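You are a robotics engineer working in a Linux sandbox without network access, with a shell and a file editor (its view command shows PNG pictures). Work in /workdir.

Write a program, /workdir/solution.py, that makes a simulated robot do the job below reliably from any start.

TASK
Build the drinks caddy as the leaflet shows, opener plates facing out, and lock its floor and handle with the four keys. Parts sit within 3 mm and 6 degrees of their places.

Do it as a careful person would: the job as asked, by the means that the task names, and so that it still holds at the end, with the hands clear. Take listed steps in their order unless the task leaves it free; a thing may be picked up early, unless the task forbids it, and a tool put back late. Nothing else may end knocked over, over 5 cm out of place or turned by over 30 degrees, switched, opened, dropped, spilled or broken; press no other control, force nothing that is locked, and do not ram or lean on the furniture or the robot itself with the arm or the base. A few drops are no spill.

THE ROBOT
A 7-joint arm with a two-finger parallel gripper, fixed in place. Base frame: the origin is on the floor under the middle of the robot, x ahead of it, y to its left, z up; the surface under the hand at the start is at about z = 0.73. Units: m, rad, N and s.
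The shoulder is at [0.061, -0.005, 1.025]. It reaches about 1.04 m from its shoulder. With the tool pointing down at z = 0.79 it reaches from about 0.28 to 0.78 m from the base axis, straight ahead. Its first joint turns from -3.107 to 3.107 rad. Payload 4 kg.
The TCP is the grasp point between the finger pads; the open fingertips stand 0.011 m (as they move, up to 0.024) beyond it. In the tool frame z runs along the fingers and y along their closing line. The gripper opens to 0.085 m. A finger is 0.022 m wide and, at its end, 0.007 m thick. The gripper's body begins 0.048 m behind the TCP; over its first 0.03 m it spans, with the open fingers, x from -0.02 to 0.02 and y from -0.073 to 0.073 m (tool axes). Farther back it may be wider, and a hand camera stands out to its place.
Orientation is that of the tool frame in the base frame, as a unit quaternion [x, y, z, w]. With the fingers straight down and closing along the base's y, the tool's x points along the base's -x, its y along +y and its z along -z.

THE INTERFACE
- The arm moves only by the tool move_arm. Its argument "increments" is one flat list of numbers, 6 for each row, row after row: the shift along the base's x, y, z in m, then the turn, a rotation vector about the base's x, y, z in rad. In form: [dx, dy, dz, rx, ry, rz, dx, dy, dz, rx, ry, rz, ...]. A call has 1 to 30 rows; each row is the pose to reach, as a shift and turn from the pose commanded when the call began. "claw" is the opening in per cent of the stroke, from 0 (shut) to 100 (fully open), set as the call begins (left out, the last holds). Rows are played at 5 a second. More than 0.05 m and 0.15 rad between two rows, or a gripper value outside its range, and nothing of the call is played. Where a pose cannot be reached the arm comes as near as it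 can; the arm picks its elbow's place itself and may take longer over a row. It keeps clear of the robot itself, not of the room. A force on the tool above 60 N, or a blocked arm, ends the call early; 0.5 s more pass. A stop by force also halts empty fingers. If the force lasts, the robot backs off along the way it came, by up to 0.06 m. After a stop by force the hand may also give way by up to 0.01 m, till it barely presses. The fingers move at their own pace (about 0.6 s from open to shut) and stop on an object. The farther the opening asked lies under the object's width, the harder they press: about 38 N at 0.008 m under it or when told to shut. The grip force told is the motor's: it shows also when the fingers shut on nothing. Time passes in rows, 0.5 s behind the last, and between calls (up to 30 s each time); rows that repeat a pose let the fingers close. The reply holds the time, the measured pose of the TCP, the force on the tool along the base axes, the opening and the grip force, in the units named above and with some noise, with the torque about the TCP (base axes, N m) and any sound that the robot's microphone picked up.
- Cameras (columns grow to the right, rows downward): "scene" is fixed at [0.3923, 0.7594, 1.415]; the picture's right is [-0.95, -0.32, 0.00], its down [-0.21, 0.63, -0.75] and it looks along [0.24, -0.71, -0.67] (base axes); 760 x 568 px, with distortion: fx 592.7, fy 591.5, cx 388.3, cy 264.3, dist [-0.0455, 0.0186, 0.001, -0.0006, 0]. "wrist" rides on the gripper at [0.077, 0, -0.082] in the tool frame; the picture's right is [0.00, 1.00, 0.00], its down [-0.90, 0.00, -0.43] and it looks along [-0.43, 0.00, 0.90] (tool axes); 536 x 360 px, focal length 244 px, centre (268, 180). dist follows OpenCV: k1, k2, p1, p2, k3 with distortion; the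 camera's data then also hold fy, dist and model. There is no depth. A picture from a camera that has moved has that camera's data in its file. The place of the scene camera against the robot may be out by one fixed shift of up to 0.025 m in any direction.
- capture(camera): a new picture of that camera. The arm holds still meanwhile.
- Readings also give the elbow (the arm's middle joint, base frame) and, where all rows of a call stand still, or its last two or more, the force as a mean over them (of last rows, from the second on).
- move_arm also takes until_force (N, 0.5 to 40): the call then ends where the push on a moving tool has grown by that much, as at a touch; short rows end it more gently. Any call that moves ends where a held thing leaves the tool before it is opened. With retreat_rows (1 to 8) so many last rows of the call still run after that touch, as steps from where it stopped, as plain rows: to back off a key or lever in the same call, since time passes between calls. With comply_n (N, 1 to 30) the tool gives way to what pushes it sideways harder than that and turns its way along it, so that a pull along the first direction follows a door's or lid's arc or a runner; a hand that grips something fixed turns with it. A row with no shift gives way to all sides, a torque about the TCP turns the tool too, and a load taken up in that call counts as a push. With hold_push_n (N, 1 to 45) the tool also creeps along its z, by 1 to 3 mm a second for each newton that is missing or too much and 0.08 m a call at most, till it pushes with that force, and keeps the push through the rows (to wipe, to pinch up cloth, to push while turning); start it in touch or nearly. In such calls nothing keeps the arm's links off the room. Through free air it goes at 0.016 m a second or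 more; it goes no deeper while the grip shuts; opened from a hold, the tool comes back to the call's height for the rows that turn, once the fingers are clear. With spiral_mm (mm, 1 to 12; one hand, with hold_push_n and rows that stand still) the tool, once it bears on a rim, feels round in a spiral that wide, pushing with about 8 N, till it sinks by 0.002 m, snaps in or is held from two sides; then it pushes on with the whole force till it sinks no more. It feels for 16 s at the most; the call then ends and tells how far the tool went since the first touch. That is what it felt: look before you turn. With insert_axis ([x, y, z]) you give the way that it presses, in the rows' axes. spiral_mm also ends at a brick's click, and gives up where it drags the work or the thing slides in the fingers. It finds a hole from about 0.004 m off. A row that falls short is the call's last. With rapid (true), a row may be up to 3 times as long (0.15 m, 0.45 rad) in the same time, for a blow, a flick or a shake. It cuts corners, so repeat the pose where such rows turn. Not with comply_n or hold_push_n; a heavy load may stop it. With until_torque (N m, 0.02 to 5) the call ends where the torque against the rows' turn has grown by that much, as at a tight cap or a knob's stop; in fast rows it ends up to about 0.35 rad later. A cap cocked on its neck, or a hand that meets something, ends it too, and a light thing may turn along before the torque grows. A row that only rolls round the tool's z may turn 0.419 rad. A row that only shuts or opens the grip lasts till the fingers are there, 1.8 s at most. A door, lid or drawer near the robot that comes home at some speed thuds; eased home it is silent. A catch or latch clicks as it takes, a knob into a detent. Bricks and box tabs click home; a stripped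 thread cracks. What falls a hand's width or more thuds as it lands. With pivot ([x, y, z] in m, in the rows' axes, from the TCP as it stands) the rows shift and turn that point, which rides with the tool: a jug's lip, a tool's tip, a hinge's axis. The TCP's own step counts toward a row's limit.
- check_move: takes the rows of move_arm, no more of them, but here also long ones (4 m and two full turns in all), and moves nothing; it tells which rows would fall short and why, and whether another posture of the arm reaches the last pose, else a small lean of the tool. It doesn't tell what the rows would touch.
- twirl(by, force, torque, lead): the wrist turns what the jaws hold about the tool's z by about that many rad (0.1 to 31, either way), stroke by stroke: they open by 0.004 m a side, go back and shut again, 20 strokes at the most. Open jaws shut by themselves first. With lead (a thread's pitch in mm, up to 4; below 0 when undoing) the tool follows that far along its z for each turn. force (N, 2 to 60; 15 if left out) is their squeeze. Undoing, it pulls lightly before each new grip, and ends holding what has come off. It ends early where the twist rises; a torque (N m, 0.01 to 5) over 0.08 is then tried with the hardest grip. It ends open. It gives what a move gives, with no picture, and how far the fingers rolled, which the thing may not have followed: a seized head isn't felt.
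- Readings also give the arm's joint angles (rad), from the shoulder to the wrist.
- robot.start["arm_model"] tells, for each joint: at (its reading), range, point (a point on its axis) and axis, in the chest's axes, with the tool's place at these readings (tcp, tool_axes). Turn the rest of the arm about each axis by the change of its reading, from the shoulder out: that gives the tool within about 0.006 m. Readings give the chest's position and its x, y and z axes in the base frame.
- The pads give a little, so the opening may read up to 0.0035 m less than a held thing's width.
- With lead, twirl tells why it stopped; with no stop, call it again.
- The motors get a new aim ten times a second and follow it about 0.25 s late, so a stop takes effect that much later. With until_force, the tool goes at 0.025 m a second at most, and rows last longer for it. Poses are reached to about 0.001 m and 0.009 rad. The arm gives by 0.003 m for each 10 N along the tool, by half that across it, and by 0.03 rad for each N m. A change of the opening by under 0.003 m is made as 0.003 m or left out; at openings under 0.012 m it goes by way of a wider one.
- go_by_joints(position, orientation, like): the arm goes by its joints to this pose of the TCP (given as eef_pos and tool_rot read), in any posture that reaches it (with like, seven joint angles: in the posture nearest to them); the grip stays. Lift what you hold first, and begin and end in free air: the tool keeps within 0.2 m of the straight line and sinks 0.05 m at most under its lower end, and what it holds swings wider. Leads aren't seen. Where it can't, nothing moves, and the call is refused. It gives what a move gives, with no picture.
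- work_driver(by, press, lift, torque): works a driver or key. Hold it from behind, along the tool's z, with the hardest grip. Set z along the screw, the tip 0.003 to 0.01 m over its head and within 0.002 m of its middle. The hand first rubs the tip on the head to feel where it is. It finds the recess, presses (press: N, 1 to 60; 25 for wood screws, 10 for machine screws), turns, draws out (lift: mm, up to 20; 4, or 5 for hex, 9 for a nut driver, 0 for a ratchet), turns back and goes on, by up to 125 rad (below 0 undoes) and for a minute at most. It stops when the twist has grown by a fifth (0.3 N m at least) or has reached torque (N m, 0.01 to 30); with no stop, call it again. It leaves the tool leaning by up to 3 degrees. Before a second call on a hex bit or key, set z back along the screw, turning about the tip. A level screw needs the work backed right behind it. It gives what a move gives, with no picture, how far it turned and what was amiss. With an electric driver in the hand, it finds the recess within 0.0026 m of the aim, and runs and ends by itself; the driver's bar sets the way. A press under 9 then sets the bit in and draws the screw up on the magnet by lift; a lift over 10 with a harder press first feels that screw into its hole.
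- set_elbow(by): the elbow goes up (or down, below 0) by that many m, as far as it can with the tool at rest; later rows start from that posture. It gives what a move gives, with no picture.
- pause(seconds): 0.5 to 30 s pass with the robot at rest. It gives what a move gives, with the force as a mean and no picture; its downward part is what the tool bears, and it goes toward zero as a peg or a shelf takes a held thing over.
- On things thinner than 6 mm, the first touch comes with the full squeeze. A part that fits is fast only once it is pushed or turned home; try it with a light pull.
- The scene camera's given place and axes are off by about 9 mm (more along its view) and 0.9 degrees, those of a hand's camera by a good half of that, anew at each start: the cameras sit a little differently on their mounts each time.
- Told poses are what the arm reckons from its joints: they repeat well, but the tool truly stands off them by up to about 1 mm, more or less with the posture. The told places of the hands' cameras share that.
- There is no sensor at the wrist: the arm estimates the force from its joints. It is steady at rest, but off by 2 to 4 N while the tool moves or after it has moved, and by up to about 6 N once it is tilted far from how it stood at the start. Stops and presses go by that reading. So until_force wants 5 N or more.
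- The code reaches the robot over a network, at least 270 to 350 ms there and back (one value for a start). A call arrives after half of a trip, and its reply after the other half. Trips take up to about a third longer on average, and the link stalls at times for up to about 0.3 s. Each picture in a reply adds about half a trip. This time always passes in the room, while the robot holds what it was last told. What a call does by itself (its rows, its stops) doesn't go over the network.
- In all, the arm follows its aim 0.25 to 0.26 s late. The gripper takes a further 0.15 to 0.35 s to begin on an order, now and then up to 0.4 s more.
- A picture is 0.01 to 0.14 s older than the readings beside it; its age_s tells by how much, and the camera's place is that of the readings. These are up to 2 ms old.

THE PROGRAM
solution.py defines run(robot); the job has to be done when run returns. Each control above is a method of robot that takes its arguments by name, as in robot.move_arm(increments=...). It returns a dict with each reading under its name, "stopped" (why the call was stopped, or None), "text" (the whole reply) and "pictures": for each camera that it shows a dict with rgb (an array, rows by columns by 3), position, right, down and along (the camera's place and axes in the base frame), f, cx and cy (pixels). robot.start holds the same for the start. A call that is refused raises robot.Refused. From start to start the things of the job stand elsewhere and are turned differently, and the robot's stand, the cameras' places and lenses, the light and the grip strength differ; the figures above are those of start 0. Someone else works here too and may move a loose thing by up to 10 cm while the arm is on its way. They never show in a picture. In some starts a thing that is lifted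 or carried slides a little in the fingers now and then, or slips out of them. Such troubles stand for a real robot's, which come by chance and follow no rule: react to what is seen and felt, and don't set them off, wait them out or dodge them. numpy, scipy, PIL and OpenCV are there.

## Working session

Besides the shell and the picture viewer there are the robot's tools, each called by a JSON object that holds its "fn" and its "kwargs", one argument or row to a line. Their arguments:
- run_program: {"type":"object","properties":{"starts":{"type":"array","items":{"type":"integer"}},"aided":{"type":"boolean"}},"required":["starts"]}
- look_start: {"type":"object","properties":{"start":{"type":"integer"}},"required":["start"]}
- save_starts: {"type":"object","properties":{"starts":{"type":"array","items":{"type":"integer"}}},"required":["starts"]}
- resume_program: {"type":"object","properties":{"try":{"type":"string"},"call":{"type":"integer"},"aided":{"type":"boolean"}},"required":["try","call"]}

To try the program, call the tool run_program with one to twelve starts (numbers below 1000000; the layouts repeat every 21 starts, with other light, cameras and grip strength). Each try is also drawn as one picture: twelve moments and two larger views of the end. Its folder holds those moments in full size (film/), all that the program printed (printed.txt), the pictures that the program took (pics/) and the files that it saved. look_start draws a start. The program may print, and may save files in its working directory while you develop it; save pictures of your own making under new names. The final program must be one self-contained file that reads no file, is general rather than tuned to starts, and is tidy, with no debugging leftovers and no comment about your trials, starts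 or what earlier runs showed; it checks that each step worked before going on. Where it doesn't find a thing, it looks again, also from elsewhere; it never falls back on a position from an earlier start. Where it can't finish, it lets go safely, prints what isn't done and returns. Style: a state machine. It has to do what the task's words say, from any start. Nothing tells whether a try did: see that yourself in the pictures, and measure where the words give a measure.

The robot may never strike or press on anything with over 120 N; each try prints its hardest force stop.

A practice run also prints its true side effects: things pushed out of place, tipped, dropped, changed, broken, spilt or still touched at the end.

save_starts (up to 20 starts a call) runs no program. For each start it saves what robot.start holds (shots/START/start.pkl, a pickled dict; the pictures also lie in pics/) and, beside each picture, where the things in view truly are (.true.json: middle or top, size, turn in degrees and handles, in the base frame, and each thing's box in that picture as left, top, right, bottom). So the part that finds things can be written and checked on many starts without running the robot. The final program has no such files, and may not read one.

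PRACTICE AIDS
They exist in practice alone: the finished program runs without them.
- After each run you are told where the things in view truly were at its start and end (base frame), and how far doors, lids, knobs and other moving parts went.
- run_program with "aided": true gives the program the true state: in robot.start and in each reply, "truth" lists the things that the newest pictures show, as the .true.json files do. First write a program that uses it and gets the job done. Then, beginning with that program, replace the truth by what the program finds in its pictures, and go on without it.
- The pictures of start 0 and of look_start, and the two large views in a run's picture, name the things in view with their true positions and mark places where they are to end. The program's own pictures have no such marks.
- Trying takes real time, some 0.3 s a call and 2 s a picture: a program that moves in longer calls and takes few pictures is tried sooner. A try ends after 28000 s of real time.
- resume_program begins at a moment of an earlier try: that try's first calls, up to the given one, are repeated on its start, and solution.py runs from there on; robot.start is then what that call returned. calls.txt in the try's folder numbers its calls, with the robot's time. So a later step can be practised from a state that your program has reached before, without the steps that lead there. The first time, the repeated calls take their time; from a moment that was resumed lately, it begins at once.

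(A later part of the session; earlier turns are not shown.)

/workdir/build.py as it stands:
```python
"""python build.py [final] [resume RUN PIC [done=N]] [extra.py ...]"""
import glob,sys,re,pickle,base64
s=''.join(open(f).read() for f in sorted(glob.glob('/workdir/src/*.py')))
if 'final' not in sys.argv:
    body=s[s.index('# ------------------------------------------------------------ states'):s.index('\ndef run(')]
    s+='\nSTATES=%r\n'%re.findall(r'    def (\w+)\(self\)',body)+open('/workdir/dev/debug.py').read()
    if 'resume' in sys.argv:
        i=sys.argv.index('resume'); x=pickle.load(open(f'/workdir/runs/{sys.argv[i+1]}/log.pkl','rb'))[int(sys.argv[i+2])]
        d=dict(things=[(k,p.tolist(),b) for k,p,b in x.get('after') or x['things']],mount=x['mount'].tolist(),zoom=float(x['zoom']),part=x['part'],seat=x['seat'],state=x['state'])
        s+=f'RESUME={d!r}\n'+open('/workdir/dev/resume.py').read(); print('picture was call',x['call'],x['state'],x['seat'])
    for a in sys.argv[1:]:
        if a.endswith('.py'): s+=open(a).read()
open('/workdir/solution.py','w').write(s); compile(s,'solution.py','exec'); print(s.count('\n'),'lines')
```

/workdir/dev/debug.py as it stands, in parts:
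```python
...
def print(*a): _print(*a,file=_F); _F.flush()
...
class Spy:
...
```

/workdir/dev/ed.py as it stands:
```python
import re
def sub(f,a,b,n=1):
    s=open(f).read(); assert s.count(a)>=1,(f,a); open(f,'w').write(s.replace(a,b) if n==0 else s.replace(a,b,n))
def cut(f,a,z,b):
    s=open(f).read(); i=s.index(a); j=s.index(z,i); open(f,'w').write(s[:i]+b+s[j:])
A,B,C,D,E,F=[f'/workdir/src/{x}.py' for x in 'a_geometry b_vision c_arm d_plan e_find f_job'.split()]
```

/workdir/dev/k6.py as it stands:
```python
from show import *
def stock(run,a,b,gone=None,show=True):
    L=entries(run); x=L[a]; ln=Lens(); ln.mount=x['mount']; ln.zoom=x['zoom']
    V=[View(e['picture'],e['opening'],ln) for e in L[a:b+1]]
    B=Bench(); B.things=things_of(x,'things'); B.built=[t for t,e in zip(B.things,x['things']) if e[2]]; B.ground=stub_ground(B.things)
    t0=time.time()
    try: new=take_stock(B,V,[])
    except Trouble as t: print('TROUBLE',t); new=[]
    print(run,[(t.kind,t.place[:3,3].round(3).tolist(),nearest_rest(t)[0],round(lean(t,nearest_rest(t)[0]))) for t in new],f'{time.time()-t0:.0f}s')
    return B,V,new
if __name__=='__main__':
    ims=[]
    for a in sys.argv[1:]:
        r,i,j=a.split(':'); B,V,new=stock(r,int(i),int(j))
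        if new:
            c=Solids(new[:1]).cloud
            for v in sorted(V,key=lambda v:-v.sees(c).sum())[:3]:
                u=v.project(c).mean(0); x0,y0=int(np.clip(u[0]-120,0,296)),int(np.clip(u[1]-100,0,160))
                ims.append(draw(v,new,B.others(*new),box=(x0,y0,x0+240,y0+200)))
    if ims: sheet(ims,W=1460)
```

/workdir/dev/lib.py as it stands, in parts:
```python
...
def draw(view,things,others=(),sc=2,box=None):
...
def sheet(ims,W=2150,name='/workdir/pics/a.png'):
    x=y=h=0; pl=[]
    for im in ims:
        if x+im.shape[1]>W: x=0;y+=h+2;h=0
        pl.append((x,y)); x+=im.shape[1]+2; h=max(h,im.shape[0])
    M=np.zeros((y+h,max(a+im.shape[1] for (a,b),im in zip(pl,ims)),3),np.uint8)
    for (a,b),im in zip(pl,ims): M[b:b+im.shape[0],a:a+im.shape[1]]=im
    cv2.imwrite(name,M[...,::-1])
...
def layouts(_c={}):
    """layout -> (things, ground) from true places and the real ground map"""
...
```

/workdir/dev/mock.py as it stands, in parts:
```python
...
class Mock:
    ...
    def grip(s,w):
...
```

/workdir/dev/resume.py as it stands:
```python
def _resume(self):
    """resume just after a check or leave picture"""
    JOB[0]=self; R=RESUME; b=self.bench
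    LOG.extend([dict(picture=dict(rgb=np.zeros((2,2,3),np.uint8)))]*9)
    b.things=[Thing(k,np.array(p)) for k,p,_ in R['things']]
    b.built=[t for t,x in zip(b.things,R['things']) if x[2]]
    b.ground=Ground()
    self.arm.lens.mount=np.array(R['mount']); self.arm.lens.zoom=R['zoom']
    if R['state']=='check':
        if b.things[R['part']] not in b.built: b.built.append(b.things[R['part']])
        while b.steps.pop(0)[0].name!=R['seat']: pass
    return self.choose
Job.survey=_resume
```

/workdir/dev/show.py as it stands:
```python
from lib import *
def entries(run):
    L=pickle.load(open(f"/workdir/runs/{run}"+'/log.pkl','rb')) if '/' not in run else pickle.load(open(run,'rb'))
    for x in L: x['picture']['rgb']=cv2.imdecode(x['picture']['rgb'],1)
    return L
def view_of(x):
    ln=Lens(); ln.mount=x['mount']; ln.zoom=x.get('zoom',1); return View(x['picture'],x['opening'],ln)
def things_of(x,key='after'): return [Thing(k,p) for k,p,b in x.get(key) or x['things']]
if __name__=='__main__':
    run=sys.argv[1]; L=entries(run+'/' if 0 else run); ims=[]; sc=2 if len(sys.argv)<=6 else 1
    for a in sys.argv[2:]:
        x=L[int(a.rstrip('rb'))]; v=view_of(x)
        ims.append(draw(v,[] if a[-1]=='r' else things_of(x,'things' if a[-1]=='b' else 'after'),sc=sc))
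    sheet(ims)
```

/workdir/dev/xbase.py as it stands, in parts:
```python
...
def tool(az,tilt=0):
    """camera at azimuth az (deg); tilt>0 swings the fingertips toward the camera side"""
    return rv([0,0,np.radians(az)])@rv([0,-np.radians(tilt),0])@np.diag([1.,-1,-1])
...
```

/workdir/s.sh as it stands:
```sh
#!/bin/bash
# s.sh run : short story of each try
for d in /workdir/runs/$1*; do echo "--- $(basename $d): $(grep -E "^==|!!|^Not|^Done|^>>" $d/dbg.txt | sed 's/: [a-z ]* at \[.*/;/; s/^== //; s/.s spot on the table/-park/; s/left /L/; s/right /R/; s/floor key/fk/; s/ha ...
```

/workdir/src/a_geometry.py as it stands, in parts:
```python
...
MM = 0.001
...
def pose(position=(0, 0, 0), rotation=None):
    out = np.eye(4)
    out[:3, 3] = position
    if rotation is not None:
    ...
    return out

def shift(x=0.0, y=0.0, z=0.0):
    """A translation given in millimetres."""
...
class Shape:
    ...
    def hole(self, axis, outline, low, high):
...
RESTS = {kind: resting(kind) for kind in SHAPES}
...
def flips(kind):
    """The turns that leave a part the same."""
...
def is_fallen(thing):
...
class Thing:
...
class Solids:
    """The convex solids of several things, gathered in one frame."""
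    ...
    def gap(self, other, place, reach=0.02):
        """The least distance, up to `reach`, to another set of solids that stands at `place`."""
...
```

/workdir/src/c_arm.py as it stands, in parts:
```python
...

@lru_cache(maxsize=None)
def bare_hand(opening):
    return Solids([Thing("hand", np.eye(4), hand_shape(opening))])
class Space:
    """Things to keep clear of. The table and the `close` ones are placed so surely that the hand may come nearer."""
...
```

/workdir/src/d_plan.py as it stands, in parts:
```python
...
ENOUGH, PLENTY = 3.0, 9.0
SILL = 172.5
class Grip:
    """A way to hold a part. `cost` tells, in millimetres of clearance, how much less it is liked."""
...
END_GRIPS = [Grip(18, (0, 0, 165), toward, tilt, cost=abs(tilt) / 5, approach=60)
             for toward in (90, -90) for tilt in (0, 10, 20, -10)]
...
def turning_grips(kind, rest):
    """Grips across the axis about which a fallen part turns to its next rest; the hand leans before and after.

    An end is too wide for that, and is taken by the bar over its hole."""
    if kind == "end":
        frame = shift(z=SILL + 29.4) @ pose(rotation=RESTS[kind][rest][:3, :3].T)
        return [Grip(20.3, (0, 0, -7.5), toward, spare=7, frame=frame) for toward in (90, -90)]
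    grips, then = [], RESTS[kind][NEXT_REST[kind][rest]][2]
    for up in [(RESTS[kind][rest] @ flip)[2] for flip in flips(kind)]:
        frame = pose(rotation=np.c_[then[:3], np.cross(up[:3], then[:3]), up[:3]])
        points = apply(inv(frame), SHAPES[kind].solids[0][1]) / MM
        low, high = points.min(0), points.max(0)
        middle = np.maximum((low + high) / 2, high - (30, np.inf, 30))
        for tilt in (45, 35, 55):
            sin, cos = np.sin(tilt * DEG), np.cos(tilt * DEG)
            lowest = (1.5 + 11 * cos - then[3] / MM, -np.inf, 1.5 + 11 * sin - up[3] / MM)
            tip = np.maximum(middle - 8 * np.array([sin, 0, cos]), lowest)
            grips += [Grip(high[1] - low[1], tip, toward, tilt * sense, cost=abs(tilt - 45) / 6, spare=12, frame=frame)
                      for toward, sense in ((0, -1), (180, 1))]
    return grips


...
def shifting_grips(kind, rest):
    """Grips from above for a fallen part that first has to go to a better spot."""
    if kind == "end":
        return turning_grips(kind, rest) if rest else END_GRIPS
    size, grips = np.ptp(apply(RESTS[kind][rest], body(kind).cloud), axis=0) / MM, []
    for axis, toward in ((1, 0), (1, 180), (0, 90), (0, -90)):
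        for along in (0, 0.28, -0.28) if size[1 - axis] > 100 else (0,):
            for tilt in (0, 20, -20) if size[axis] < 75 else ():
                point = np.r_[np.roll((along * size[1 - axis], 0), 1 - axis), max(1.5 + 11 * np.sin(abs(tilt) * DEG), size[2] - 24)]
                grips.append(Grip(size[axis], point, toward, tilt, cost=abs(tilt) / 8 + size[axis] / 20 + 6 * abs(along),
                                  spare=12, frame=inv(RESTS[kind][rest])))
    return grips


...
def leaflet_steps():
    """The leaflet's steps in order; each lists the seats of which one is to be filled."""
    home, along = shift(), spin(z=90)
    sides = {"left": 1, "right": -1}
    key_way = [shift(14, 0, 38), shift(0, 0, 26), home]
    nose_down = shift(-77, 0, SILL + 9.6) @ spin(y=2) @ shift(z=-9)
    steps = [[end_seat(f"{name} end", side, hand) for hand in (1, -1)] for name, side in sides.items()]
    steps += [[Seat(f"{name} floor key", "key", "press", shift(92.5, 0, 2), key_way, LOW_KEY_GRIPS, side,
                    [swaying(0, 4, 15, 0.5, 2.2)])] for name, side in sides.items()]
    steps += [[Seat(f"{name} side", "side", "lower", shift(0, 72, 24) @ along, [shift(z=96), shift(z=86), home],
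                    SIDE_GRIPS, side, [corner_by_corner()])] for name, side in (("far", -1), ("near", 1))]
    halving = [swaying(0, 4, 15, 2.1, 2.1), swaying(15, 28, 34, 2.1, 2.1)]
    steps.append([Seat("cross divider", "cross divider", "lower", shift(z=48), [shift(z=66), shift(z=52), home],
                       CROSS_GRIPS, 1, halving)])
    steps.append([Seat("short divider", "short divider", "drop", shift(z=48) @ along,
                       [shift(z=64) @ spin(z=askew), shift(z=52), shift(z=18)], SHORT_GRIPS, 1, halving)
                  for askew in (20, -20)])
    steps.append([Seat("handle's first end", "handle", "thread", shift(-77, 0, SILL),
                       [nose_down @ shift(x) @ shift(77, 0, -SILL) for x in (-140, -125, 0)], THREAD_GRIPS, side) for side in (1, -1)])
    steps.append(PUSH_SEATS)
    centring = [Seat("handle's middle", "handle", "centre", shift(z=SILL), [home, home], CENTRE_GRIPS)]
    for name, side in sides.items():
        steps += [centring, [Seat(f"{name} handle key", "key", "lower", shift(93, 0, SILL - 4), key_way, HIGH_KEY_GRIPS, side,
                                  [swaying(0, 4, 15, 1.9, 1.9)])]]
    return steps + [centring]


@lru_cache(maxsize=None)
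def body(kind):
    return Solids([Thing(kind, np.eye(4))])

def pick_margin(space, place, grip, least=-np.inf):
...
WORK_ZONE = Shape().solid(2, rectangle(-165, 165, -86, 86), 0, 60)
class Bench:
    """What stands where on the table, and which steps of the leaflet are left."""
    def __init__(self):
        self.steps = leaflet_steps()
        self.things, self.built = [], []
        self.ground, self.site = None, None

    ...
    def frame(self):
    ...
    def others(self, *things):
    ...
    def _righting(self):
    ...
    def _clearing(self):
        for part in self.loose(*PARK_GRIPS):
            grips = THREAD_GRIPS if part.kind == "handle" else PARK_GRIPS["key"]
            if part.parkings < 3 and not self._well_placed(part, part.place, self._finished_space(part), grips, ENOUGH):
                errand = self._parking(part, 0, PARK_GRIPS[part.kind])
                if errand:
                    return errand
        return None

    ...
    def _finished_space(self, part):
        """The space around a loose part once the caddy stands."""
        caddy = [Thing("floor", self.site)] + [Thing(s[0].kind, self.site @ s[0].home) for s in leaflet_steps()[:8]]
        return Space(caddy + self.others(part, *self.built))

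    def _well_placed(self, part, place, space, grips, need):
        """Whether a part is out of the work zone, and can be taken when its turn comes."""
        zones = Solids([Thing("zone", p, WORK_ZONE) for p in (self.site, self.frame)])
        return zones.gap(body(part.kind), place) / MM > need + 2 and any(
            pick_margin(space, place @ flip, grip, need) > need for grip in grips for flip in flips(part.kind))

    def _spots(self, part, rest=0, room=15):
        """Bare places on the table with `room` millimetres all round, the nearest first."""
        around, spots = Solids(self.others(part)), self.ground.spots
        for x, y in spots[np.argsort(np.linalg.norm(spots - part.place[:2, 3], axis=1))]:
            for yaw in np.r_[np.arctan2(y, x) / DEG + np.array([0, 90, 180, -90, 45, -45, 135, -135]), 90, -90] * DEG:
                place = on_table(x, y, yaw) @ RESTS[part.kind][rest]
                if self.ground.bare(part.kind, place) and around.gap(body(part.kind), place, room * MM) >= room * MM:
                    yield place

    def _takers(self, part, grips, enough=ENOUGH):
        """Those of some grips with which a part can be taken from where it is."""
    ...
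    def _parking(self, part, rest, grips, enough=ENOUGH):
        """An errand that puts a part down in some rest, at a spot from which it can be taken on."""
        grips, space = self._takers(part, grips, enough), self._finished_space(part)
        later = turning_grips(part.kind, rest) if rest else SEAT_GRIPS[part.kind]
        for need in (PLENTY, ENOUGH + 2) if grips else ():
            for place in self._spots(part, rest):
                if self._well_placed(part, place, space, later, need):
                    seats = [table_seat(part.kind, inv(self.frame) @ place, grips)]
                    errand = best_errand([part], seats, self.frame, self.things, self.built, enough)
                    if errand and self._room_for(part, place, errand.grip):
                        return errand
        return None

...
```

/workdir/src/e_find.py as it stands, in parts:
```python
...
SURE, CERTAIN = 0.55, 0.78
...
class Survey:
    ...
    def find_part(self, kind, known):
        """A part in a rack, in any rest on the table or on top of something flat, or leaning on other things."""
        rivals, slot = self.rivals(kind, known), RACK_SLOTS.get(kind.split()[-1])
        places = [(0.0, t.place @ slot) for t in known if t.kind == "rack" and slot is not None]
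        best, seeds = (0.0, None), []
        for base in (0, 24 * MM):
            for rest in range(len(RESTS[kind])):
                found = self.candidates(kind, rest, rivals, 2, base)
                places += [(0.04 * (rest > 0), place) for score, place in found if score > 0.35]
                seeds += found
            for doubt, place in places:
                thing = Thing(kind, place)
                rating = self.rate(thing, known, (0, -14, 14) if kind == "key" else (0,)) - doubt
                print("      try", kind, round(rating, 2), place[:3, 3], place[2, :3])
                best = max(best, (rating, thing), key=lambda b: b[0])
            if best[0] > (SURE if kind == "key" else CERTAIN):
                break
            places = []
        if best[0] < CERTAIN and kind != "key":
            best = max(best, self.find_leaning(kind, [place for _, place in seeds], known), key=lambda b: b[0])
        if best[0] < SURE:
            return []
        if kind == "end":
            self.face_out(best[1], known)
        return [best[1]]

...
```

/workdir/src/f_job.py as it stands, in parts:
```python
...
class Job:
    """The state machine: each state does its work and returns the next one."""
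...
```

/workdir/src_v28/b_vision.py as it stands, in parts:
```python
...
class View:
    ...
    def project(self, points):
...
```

```bash
cd /workdir/dev && python - <<'EOF'
from ed import *
sub(E,'''        if best[0] < CERTAIN and kind != "key":''','''        if kind != "key" and (best[0] < CERTAIN or is_fallen(best[1])):''')
EOF
cat > k7.py <<'EOF'
from k6 import *
import lib
def chain(B,part,n=4):
    for i in range(n):
        if not is_fallen(part): print('  upright'); return True
        t0=time.time()
        try: e=B._righting()
        except Trouble as t: print('  ',t,f'{time.time()-t0:.0f}s'); return False
        p=B.frame@e.seat.home; tool=e.part.place@e.flip@e.grip.tool
        print('  ',e.part.kind,'w',round(e.grip.width),'merit',round(e.merit,1),'tool z',tool[:3,2],'->',p[:3,3],(p@e.grip.tool)[:3,2],f'{time.time()-t0:.0f}s'); e.part.place=p
if __name__=='__main__':
  for a in sys.argv[1:]:
    r,i,j=a.split(':'); lib.print=lambda *a:None; B,V,new=stock(r,int(i),int(j)); B.site=B.frame
    B.ground=layouts()[int(r.split('start')[1])%21][1]
    chain(B,new[0])
EOF
OMP_NUM_THREADS=1 python k7.py 024_start147:42:47 024_start148:16:21 2>&1 | cut -c1-150;  OMP_NUM_THREADS=1 python k6.py 024_start147:42:47 024_start148:16:21 2>&1 | grep -v try
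```

```text
024_start147 [('side', [0.68, 0.332, 0.751], 2, 28)] 14s
   side w 72 merit 1.5 tool z [ 0.54 -0.28 -0.79] -> [0.76 0.4  0.8 ] [ 0.67 -0.23 -0.71] 2s
   side w 8 merit 3.1 tool z [ 0.23  0.67 -0.71] -> [0.75 0.33 0.73] [ 0.71  0.   -0.71] 0s
  upright
024_start148 [('end', [0.616, -0.129, 0.766], 2, 0)] 12s
   there is no way to stand the fallen end up 0s
024_start147 [('side', [0.68, 0.332, 0.751], 2, 28)] 14s
      plate [ nan 0.66]
024_start148 [('end', [0.616, -0.129, 0.766], 2, 0)] 12s
```

View /workdir/pics/a.png

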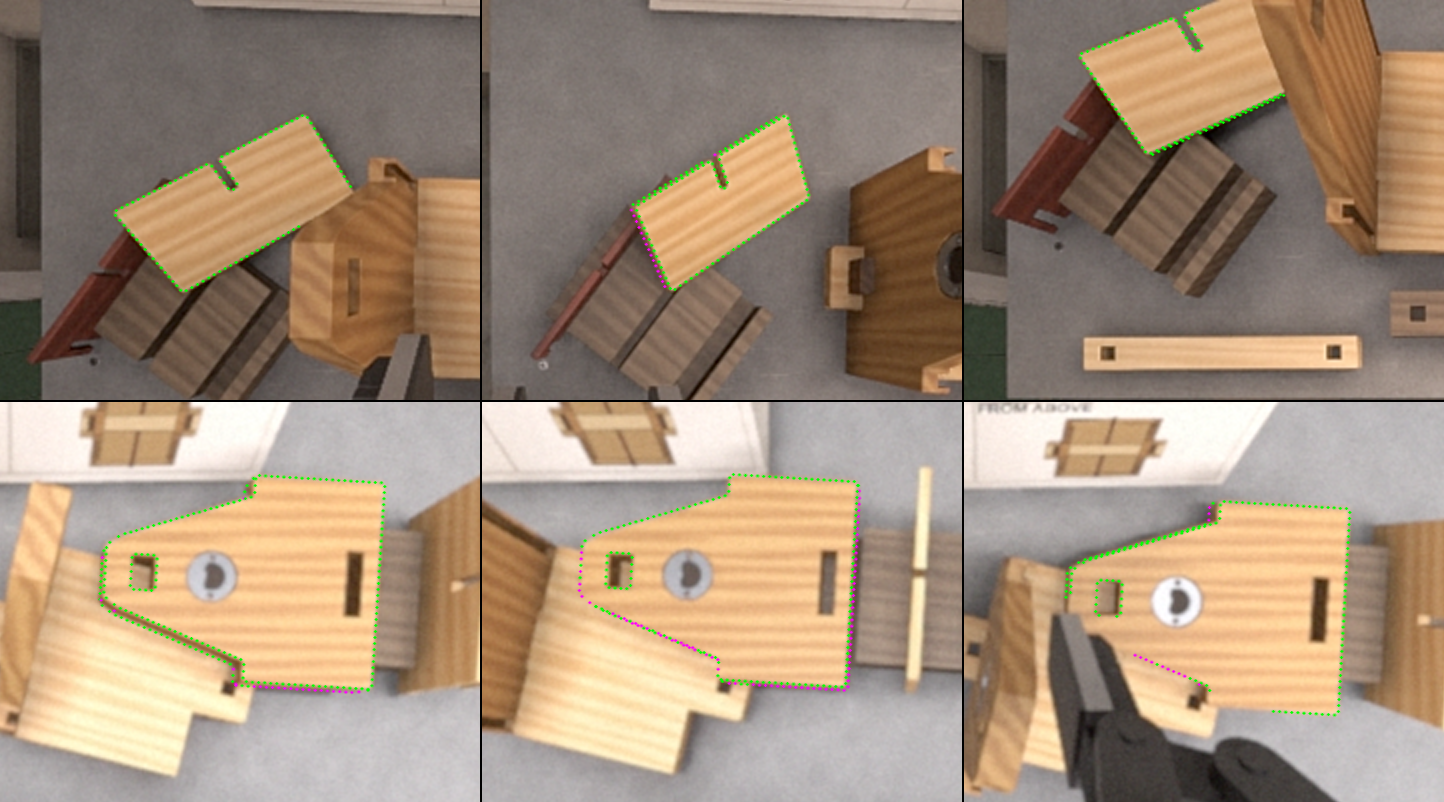

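```bash
cd /workdir/dev && cat > e18.py <<'EOF'
from ed import *
sub(D,'''        frame = shift(z=SILL + 29.4) @ pose(rotation=RESTS[kind][rest][:3, :3].T)
        return [Grip(20.3, (0, 0, -7.5), toward, spare=7, frame=frame) for toward in (90, -90)]
''','''        return bar_grips(rest, 191.7, 212, 16.5, 7)
''')
sub(D,'''        return turning_grips(kind, rest) if rest else END_GRIPS
''','''        return turning_grips(kind, rest) + bar_grips(rest, 0, 11.5, 12, 5) if rest else END_GRIPS
''')
sub(D,'''@lru_cache(maxsize=None)
def turning_grips''','''def bar_grips(rest, low, high, depth, spare):
    """Grips for a lying end, on the bar between its rim and a hole; one finger goes into the hole."""
    frame = shift(z=(low + high) / 2) @ pose(rotation=RESTS["end"][rest][:3, :3].T)
    return [Grip(high - low, (0, 0, 9 - depth), toward, spare=spare, frame=frame) for toward in (90, -90)]


@lru_cache(maxsize=None)
def turning_grips''')
cut(D,'''    def _well_placed(self''','''    def _spots(''','''    def _well_placed(self, part, place, grips, need, for_now=False):
        """Whether a part can be taken with one of some grips: at once, or out of the work zone when its turn comes."""
        zones = Solids([Thing("zone", p, WORK_ZONE) for p in (self.site, self.frame)])
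        if not for_now and zones.gap(body(part.kind), place) / MM < need + 2:
            return False
        space = Space(self.others(part)) if for_now else self._finished_space(part)
        return any(pick_margin(space, place @ flip, grip, need) > need for grip in grips for flip in flips(part.kind))

''')
sub(D,'self._well_placed(part, part.place, self._finished_space(part), grips, ENOUGH)','self._well_placed(part, part.place, grips, ENOUGH)')
sub(D,'''        grips, space = self._takers(part, grips, enough), self._finished_space(part)
''','''        grips = self._takers(part, grips, enough)
        for_now = rest > 0 or (is_fallen(part) and part.kind == self.steps[0][0].kind)
''')
sub(D,'self._well_placed(part, place, space, later, need)','self._well_placed(part, place, later, need, for_now and rest)')
sub(D,'''        for_now = rest > 0 or (is_fallen(part) and part.kind == self.steps[0][0].kind)
''','')
sub(D,'for_now and rest)','rest > 0)')
sub(D,'''        caddy = [Thing("floor", self.site)] + [Thing(s[0].kind, self.site @ s[0].home) for s in leaflet_steps()[:8]]
''','''        caddy = [Thing("floor", self.site)] + [Thing(seats[0].kind, self.site @ seats[0].home) for seats in STEPS[:8]]
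''')
sub(D,'''    return steps + [centring]

''','''    return steps + [centring]


STEPS = leaflet_steps()

''')
sub(D,'self.steps = leaflet_steps()','self.steps = list(STEPS)')
EOF
python e18.py; OMP_NUM_THREADS=1 python k7.py 024_start147:42:47 024_start148:16:21 2>&1 | cut -c1-150
cat > force.py <<'EOF'

# ---- practice only: drop parts on purpose
import random
CHANCE={'end':0.3,'side':0.5,'cross divider':0.6,'short divider':0.6}
_sg=Spy.__getattr__
def _forced(s,n):
    f=_sg(s,n)
    if n!='move_arm': return f
    def g(**k):
        j=JOB[0]; D=s.__dict__
        if 'rng' not in D: D['rng']=random.Random(repr(s.start['joint angles'])); D['seen']=set(); D['left']=None
        if j is not None and j.bench.steps and j.bench.steps[0][0].kind=='handle' and j.hold is None: print('>> practice over'); raise SystemExit
        if j is not None and j.hold is not None and j.dbg in('lift','carry') and j.errand.seat.manner!='park':
            if j.errand.seat.name not in D['seen']:
                D['seen'].add(j.errand.seat.name)
                D['left']=D['rng'].randint(2,8 if j.errand.part.kind=='end' else 17) if D['rng'].random()<CHANCE.get(j.errand.part.kind,0) else None
            rows=len(k['increments'])//6
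            if D['left'] is not None and D['left']<=rows:
                f(increments=k['increments'][:6*D['left']]); D['left']=None
                f(increments=[0.]*6,claw=(j.errand.grip.width+8)/0.852); print('!! DROPPED',j.errand.part.kind)
                return dict(f(increments=[0.]*6,claw=0),stopped='dropped')
            if D['left'] is not None: D['left']-=rows
        else: D['left']=None
        return f(**k)
    return g
Spy.__getattr__=_forced
STEPS_ALL=STEPS
_bi=Bench.__init__
def _binit(self):
    _bi(self); self.steps=[s for s in self.steps]
Bench.__init__=_binit
MOST_SETBACKS=9
_rec=Job.recover
def _recover(self):
    t=str(self.last_trouble); self.same=getattr(self,'same',0)+1 if t==getattr(self,'prev',None) and 'dropped' not in t else 0; self.prev=t
    if self.same>=1 and ('no way' in t or 'seen' in t) or self.same>=2: print('>> stuck:',t); raise SystemExit
    return _rec(self)
Job.recover=_recover
EOF
cd .. && python build.py dev/force.py
```

```text
024_start147 [('side', [0.68, 0.332, 0.751], 2, 28)] 14s
   side w 72 merit 1.5 tool z [ 0.54 -0.28 -0.79] -> [0.76 0.4  0.8 ] [ 0.67 -0.23 -0.71] 2s
   side w 8 merit 3.1 tool z [ 0.23  0.67 -0.71] -> [0.75 0.33 0.73] [ 0.71  0.   -0.71] 0s
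  upright
024_start148 [('end', [0.616, -0.129, 0.766], 2, 0)] 12s
   end w 12 merit 6.0 tool z [ 0.  0. -1.] -> [ 0.41 -0.08  0.74] [-0.  0. -1.] 0s
   end w 20 merit 8.5 tool z [-0.  0. -1.] -> [ 0.42 -0.09  0.73] [ 0.84  0.54 -0.  ] 0s
  upright
2361 lines
```

{"fn": "run_program", "kwargs": {
  "starts": [200,201,202,203,204,205],
  "aided": true
}}

```text
start 200: the program ran to its end; ended at 795 s after 379 calls; force stops 0; side effects: none; picture: runs/029_start200/film.png
truly, at the start (base frame, m): caddy floor middle [0.627, 0.207, 0.742], turned -88.0 degrees; caddy end middle [0.491, 0.447, 0.844], turned 57.0 degrees; caddy side middle [0.522, 0.494, 0.774], turned -123.0 degrees; cross divider middle [0.55, 0.538, 0.762], turned -123.0 degrees; caddy end middle [0.567, -0.022, 0.844], turned -123.0 degrees; caddy side middle [0.537, -0.069, 0.774], turned -123.0 degrees; short divider middle [0.508, -0.113, 0.762], turned -123.0 degrees; caddy handle middle [0.76, 0.219, 0.739], turned -86.0 degrees; tusk key middle [0.51, 0.319, 0.751], turned -21.0 degrees; tusk key middle [0.429, 0.076, 0.751], turned -164.0 degrees; tusk key middle [0.74, 0.044, 0.751], turned -115.0 degrees; tusk key middle [0.705, 0.36, 0.751], turned -139.0 degrees; key block middle [0.468, 0.22, 0.742], turned -90.0 degrees; end rack middle [0.519, 0.491, 0.743], turned -123.0 degrees
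truly, at the end (base frame, m): caddy floor middle [0.62, 0.205, 0.742], turned -90.0 degrees; caddy end middle [0.619, 0.283, 0.836], turned 90.0 degrees; caddy side middle [0.548, 0.207, 0.79], turned 0.0 degrees; cross divider middle [0.53, 0.461, 0.78], turned -122.0 degrees; caddy end middle [0.62, 0.127, 0.836], turned -89.0 degrees; caddy side middle [0.692, 0.206, 0.79], turned 0.0 degrees; short divider middle [0.508, -0.113, 0.762], turned -123.0 degrees; caddy handle middle [0.777, 0.223, 0.739], turned -90.0 degrees; tusk key middle [0.621, 0.112, 0.753], turned -89.0 degrees; tusk key middle [0.429, 0.076, 0.751], turned -164.0 degrees; tusk key middle [0.62, 0.298, 0.753], turned 90.0 degrees; tusk key middle [0.737, 0.363, 0.751], turned 161.0 degrees; key block middle [0.468, 0.22, 0.742], turned -90.0 degrees; end rack middle [0.519, 0.49, 0.743], turned -123.0 degrees; caddy leaflet middle [0.921, 0.298, 0.863], turned -83.0 degrees
>> stuck: the cross divider is not to be seen

start 201: the program ran to its end; ended at 1486 s after 718 calls; force stops 0; side effects: none; picture: runs/029_start201/film.png
truly, at the start (base frame, m): caddy floor middle [0.613, 0.12, 0.742], turned -90.0 degrees; caddy end middle [0.62, 0.322, 0.844], turned 95.0 degrees; caddy side middle [0.615, 0.378, 0.774], turned -85.0 degrees; cross divider middle [0.61, 0.43, 0.762], turned -85.0 degrees; caddy end middle [0.573, -0.065, 0.844], turned -126.0 degrees; caddy side middle [0.541, -0.111, 0.774], turned -126.0 degrees; short divider middle [0.51, -0.153, 0.762], turned -126.0 degrees; caddy handle middle [0.747, 0.114, 0.739], turned -91.0 degrees; tusk key middle [0.442, 0.253, 0.751], turned -37.0 degrees; tusk key middle [0.602, 0.262, 0.751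], turned 138.0 degrees; tusk key middle [0.506, 0.03, 0.751], turned 12.0 degrees; tusk key middle [0.507, 0.293, 0.751], turned 166.0 degrees; board rack middle [0.543, -0.107, 0.743], turned -126.0 degrees; key block middle [0.468, 0.12, 0.742], turned -90.0 degrees
truly, at the end (base frame, m): caddy floor middle [0.619, 0.132, 0.742], turned -90.0 degrees; caddy end middle [0.62, 0.21, 0.836], turned 90.0 degrees; caddy side middle [0.548, 0.133, 0.79], turned 180.0 degrees; cross divider middle [0.621, 0.134, 0.802], turned -90.0 degrees; caddy end middle [0.62, 0.054, 0.836], turned -90.0 degrees; caddy side middle [0.692, 0.133, 0.79], turned 0.0 degrees; short divider middle [0.621, 0.133, 0.802], turned 0.0 degrees; caddy handle middle [0.757, 0.08, 0.739], turned -84.0 degrees; tusk key middle [0.62, 0.225, 0.753], turned -90.0 degrees; tusk key middle [0.497, 0.3, 0.751], turned 121.0 degrees; tusk key middle [0.516, 0.381, 0.751], turned 81.0 degrees; key block middle [0.468, 0.12, 0.742], turned -90.0 degrees; end rack middle [0.615, 0.374, 0.743], turned -85.0 degrees; board rack middle [0.543, -0.107, 0.743], turned -126.0 degrees; caddy leaflet middle [0.916, 0.039, 0.863], turned -85.0 degrees
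>> practice over

start 202: the program ran to its end; ended at 223 s after 112 calls; force stops 0; side effects: none; picture: runs/029_start202/film.png
truly, at the start (base frame, m): caddy floor middle [0.574, 0.062, 0.742], turned -95.0 degrees; caddy end middle [0.587, 0.237, 0.844], turned 97.0 degrees; caddy side middle [0.579, 0.293, 0.774], turned -83.0 degrees; cross divider middle [0.573, 0.344, 0.762], turned -83.0 degrees; caddy end middle [0.661, -0.186, 0.844], turned -103.0 degrees; caddy side middle [0.648, -0.24, 0.774], turned -103.0 degrees; short divider middle [0.637, -0.291, 0.762], turned -103.0 degrees; caddy handle middle [0.703, 0.032, 0.739], turned -87.0 degrees; tusk key middle [0.455, -0.136, 0.751], turned 150.0 degrees; tusk key middle [0.547, -0.114, 0.751], turned 33.0 degrees; tusk key middle [0.386, 0.195, 0.751], turned -123.0 degrees; tusk key middle [0.425, 0.262, 0.751], turned 34.0 degrees; end rack middle [0.58, 0.289, 0.743], turned -83.0 degrees; key block middle [0.418, 0.07, 0.742], turned -90.0 degrees
truly, at the end (base frame, m): caddy floor middle [0.574, 0.062, 0.742], turned -95.0 degrees; caddy end middle [0.58, 0.193, 0.836], turned 94.0 degrees; caddy side middle [0.579, 0.293, 0.774], turned -83.0 degrees; cross divider middle [0.573, 0.344, 0.762], turned -83.0 degrees; caddy end middle [0.661, -0.186, 0.844], turned -103.0 degrees; caddy side middle [0.648, -0.24, 0.774], turned -103.0 degrees; short divider middle [0.637, -0.291, 0.762], turned -103.0 degrees; caddy handle middle [0.726, 0.039, 0.739], turned 93.0 degrees; tusk key middle [0.455, -0.136, 0.751], turned 150.0 degrees; tusk key middle [0.546, -0.14, 0.751], turned 31.0 degrees; tusk key middle [0.386, 0.195, 0.751], turned -123.0 degrees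; tusk key middle [0.425, 0.262, 0.751], turned 34.0 degrees; end rack middle [0.58, 0.289, 0.743], turned -83.0 degrees
>> stuck: there is no way to bring the left end to its place

start 203: the program ran to its end; ended at 334 s after 170 calls; force stops 0; side effects: none; picture: runs/029_start203/film.png
truly, at the start (base frame, m): caddy floor middle [0.545, 0.233, 0.742], turned 85.0 degrees; caddy end middle [0.571, 0.424, 0.844], turned 105.0 degrees; caddy side middle [0.556, 0.478, 0.774], turned -75.0 degrees; cross divider middle [0.542, 0.528, 0.762], turned -75.0 degrees; caddy end middle [0.549, -0.092, 0.844], turned -94.0 degrees; caddy side middle [0.546, -0.148, 0.774], turned -94.0 degrees; short divider middle [0.542, -0.2, 0.762], turned -94.0 degrees; caddy handle middle [0.675, 0.085, 0.739], turned -93.0 degrees; tusk key middle [0.423, 0.503, 0.751], turned -101.0 degrees; tusk key middle [0.361, 0.16, 0.751], turned 21.0 degrees; tusk key middle [0.42, -0.126, 0.751], turned -112.0 degrees; tusk key middle [0.405, 0.455, 0.751], turned -73.0 degrees; board rack middle [0.546, -0.144, 0.743], turned -94.0 degrees; polishing cloth middle [0.53, -0.43, 0.751], its own corners [[0.443, -0.396, 0.739], [0.489, -0.439, 0.732], [0.492, -0.483, 0.755], [0.653, -0.343, 0.731]], 28% lying open; oil bottle middle [0.708, -0.38, 0.767], turned -90.0 degrees; board wax tin middle [0.708, -0.48, 0.744], turned -90.0 degrees
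truly, at the end (base frame, m): caddy floor middle [0.548, 0.23, 0.742], turned 84.0 degrees; caddy end middle [0.556, 0.307, 0.836], turned 84.0 degrees; caddy side middle [0.539, 0.452, 0.792], turned -75.0 degrees; cross divider middle [0.542, 0.528, 0.762], turned -75.0 degrees; caddy end middle [0.54, 0.153, 0.836], turned -96.0 degrees; caddy side middle [0.546, -0.148, 0.774], turned -94.0 degrees; short divider middle [0.543, -0.2, 0.762], turned -94.0 degrees; caddy handle middle [0.675, 0.085, 0.739], turned -93.0 degrees; tusk key middle [0.423, 0.503, 0.751], turned -101.0 degrees; tusk key middle [0.361, 0.16, 0.751], turned 21.0 degrees; tusk key middle [0.558, 0.322, 0.753], turned 84.0 degrees; end rack middle [0.557, 0.474, 0.743], turned -75.0 degrees; key block middle [0.418, 0.17, 0.742], turned -90.0 degrees; caddy leaflet middle [0.863, 0.211, 0.863], turned -84.0 degrees
>> stuck: the side is not to be seen

start 204: the program ran to its end; ended at 612 s after 308 calls; force stops 0; side effects: caddy side0 on the floor; picture: runs/029_start204/film.png
truly, at the start (base frame, m): caddy floor middle [0.56, 0.316, 0.742], turned -89.0 degrees; caddy end middle [0.512, 0.513, 0.844], turned 110.0 degrees; caddy side middle [0.494, 0.566, 0.774], turned -70.0 degrees; cross divider middle [0.476, 0.615, 0.762], turned -70.0 degrees; caddy end middle [0.557, 0.039, 0.844], turned -112.0 degrees; caddy side middle [0.536, -0.013, 0.774], turned -112.0 degrees; short divider middle [0.517, -0.061, 0.762], turned -112.0 degrees; caddy handle middle [0.691, 0.248, 0.739], turned -86.0 degrees; tusk key middle [0.428, 0.105, 0.751], turned 58.0 degrees; tusk key middle [0.579, 0.131, 0.751], turned -110.0 degrees; tusk key middle [0.538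, 0.172, 0.751], turned -162.0 degrees; tusk key middle [0.399, 0.384, 0.751], turned -63.0 degrees; key block middle [0.418, 0.27, 0.742], turned -90.0 degrees; board rack middle [0.538, -0.009, 0.743], turned -112.0 degrees
truly, at the end (base frame, m): caddy floor middle [0.544, 0.284, 0.742], turned -90.0 degrees; caddy end middle [0.544, 0.361, 0.836], turned 90.0 degrees; cross divider middle [0.478, 0.616, 0.762], turned -70.0 degrees; caddy end middle [0.543, 0.206, 0.836], turned -91.0 degrees; caddy side middle [0.616, 0.284, 0.79], turned 0.0 degrees; short divider middle [0.517, -0.061, 0.762], turned -112.0 degrees; caddy handle middle [0.691, 0.248, 0.739], turned -86.0 degrees; tusk key middle [0.428, 0.105, 0.751], turned 58.0 degrees; tusk key middle [0.666, 0.083, 0.751], turned -38.0 degrees; tusk key middle [0.544, 0.376, 0.753], turned -90.0 degrees; key block middle [0.418, 0.27, 0.742], turned -90.0 degrees; caddy leaflet middle [0.848, 0.32, 0.863], turned -84.0 degrees; end rack middle [0.495, 0.562, 0.743], turned -70.0 degrees
>> stuck: the side is not to be seen

start 205: the program ran to its end; ended at 305 s after 165 calls; force stops 0; side effects: none; picture: runs/029_start205/film.png
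truly, at the start (base frame, m): caddy floor middle [0.52, 0.049, 0.742], turned -91.0 degrees; caddy end middle [0.591, 0.328, 0.844], turned 85.0 degrees; caddy side middle [0.596, 0.384, 0.774], turned -95.0 degrees; cross divider middle [0.601, 0.436, 0.762], turned -95.0 degrees; caddy end middle [0.576, -0.167, 0.844], turned -111.0 degrees; caddy side middle [0.556, -0.219, 0.774], turned -111.0 degrees; short divider middle [0.537, -0.268, 0.762], turned -111.0 degrees; caddy handle middle [0.637, 0.152, 0.739], turned 87.0 degrees; tusk key middle [0.413, 0.238, 0.751], turned 57.0 degrees; tusk key middle [0.452, -0.14, 0.751], turned -149.0 degrees; tusk key middle [0.397, -0.222, 0.751], turned 28.0 degrees; tusk key middle [0.413, -0.096, 0.751], turned -128.0 degrees; board rack middle [0.557, -0.216, 0.743], turned -111.0 degrees; caddy leaflet middle [0.793, -0.022, 0.863], turned -96.0 degrees; key block middle [0.368, 0.07, 0.742], turned -90.0 degrees; oil bottle middle [0.658, -0.48, 0.767], turned -90.0 degrees
truly, at the end (base frame, m): caddy floor middle [0.521, 0.047, 0.742], turned -92.0 degrees; caddy end middle [0.525, 0.124, 0.836], turned 88.0 degrees; caddy side middle [0.596, 0.384, 0.774], turned -95.0 degrees; cross divider middle [0.601, 0.436, 0.762], turned -95.0 degrees; caddy end middle [0.543, -0.006, 0.763], turned -75.0 degrees; caddy side middle [0.556, -0.219, 0.774], turned -111.0 degrees; short divider middle [0.537, -0.268, 0.762], turned -111.0 degrees; caddy handle middle [0.655, 0.136, 0.739], turned 90.0 degrees; tusk key middle [0.413, 0.238, 0.751], turned 57.0 degrees; tusk key middle [0.452, -0.14, 0.751], turned -149.0 degrees; tusk key middle [0.397, -0.222, 0.751], turned 28.0 degrees; tusk key middle [0.396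, -0.104, 0.751], turned -105.0 degrees; end rack middle [0.596, 0.38, 0.743], turned -95.0 degrees; key block middle [0.368, 0.07, 0.742], turned -90.0 degrees
>> stuck: the end is not to be seen
```

```bash
cd /workdir && ./s.sh 029 1500; cd dev; cat > lastpics.py <<'EOF'
from show import *
ims=[]
for a in sys.argv[1:]:
    r,kind=a.split(':')[:2]; L=entries(r); n=a.split(':')[2:] 
    L=L[int(n[0]):int(n[1])+1] if n else L[-13:]
    best=[]
    for x in L:
        T=[t for t in x['truth'] or [] if kind in t['name'] and 'yaw' in t and not any(np.linalg.norm(p[:2,3]-t['centre'][:2])<0.012 and k.endswith(kind) for k,p,b in L[0]['things'])]
        if T:
            v=view_of(x); u=v.project(np.array([T[0]['centre']]))[0]; best.append((np.linalg.norm(u-(268,120)),u,v,T[0]))
    print(a,best and {k:best[0][3][k] for k in('centre','yaw','tilt','foot_top_z')})
    for _,u,v,t in sorted(best,key=lambda b:b[0])[:2]:
        x0,y0=int(np.clip(u[0]-120,0,296)),int(np.clip(u[1]-100,0,160)); ims.append(draw(v,[],box=(x0,y0,x0+240,y0+200)))
sheet(ims,W=1940)
EOF
python lastpics.py "029_start200:cross divider" 029_start203:side 029_start205:end
```

```text
--- 029_start200:  2 key-park; floor's site; Lend; handle-park; Rend; Lfk; Rfk; far side; !! DROPPED side !! carry : arm did not get to its pose (dropped) far side; near side; !! DROPPED side !! carry : arm did not get to its pose (dropped) near side;  2 !! retry near side does not go in cross; !! DROPPED cross !! carry : arm did not get to its pose (dropped)  2 !! list_things : cross is not to be seen >> stuck: cross is not to be seen 
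--- 029_start201: handle-park;  2 key-park; floor's site; Lend; Rend; Lfk; Rfk; far side; !! DROPPED side !! carry : arm did not get to its pose (dropped)  3 key-park; !! leave : key is not where it was  5 key-park; side-park; !! carry : arm did not get to its pose (None) side-park; !! approach : side is not where it was  5 key-park;  2 side-park; far side; near side; !! DROPPED side !! carry : arm did not get to its pose (dropped) near side; cross; short; h1; >> practice over 
--- 029_start202: handle-park; key-park; Lend; !! DROPPED end !! carry : arm did not get to its pose (dropped)  2 !! choose : there is no way to bring Lend to its place >> stuck: there is no way to bring Lend to its place 
--- 029_start203: Lend; Rend; Lfk; Rfk; far side; !! DROPPED side !! carry : arm did not get to its pose (dropped)  2 !! list_things : side is not to be seen >> stuck: side is not to be seen 
--- 029_start204:  2 key-park; floor's site; Lend; Rend; Lfk; Rfk; far side; near side; !! DROPPED side !! carry : arm did not get to its pose (dropped) !! list_things : side is not to be seen  2 side-park; !! approach : side is not where it was  2 !! list_things : side is not to be seen >> stuck: side is not to be seen 
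--- 029_start205: handle-park; key-park; Lend; !! DROPPED end !! lift : arm did not get to its pose (dropped) Rend; !! DROPPED end !! carry : arm did not get to its pose (dropped)  2 !! list_things : end is not to be seen >> stuck: end is not to be seen 
029_start200:cross divider {'centre': [0.53, 0.461, 0.78], 'yaw': -122.0, 'tilt': 0, 'foot_top_z': [0.756, 0.804]}
029_start203:side {'centre': [0.539, 0.452, 0.792], 'yaw': -75.0, 'tilt': 0, 'foot_top_z': [0.756, 0.828]}
029_start205:end {'centre': [0.543, -0.006, 0.763], 'yaw': -75.0, 'tilt': 90, 'foot_top_z': [0.754, 0.772]}
```

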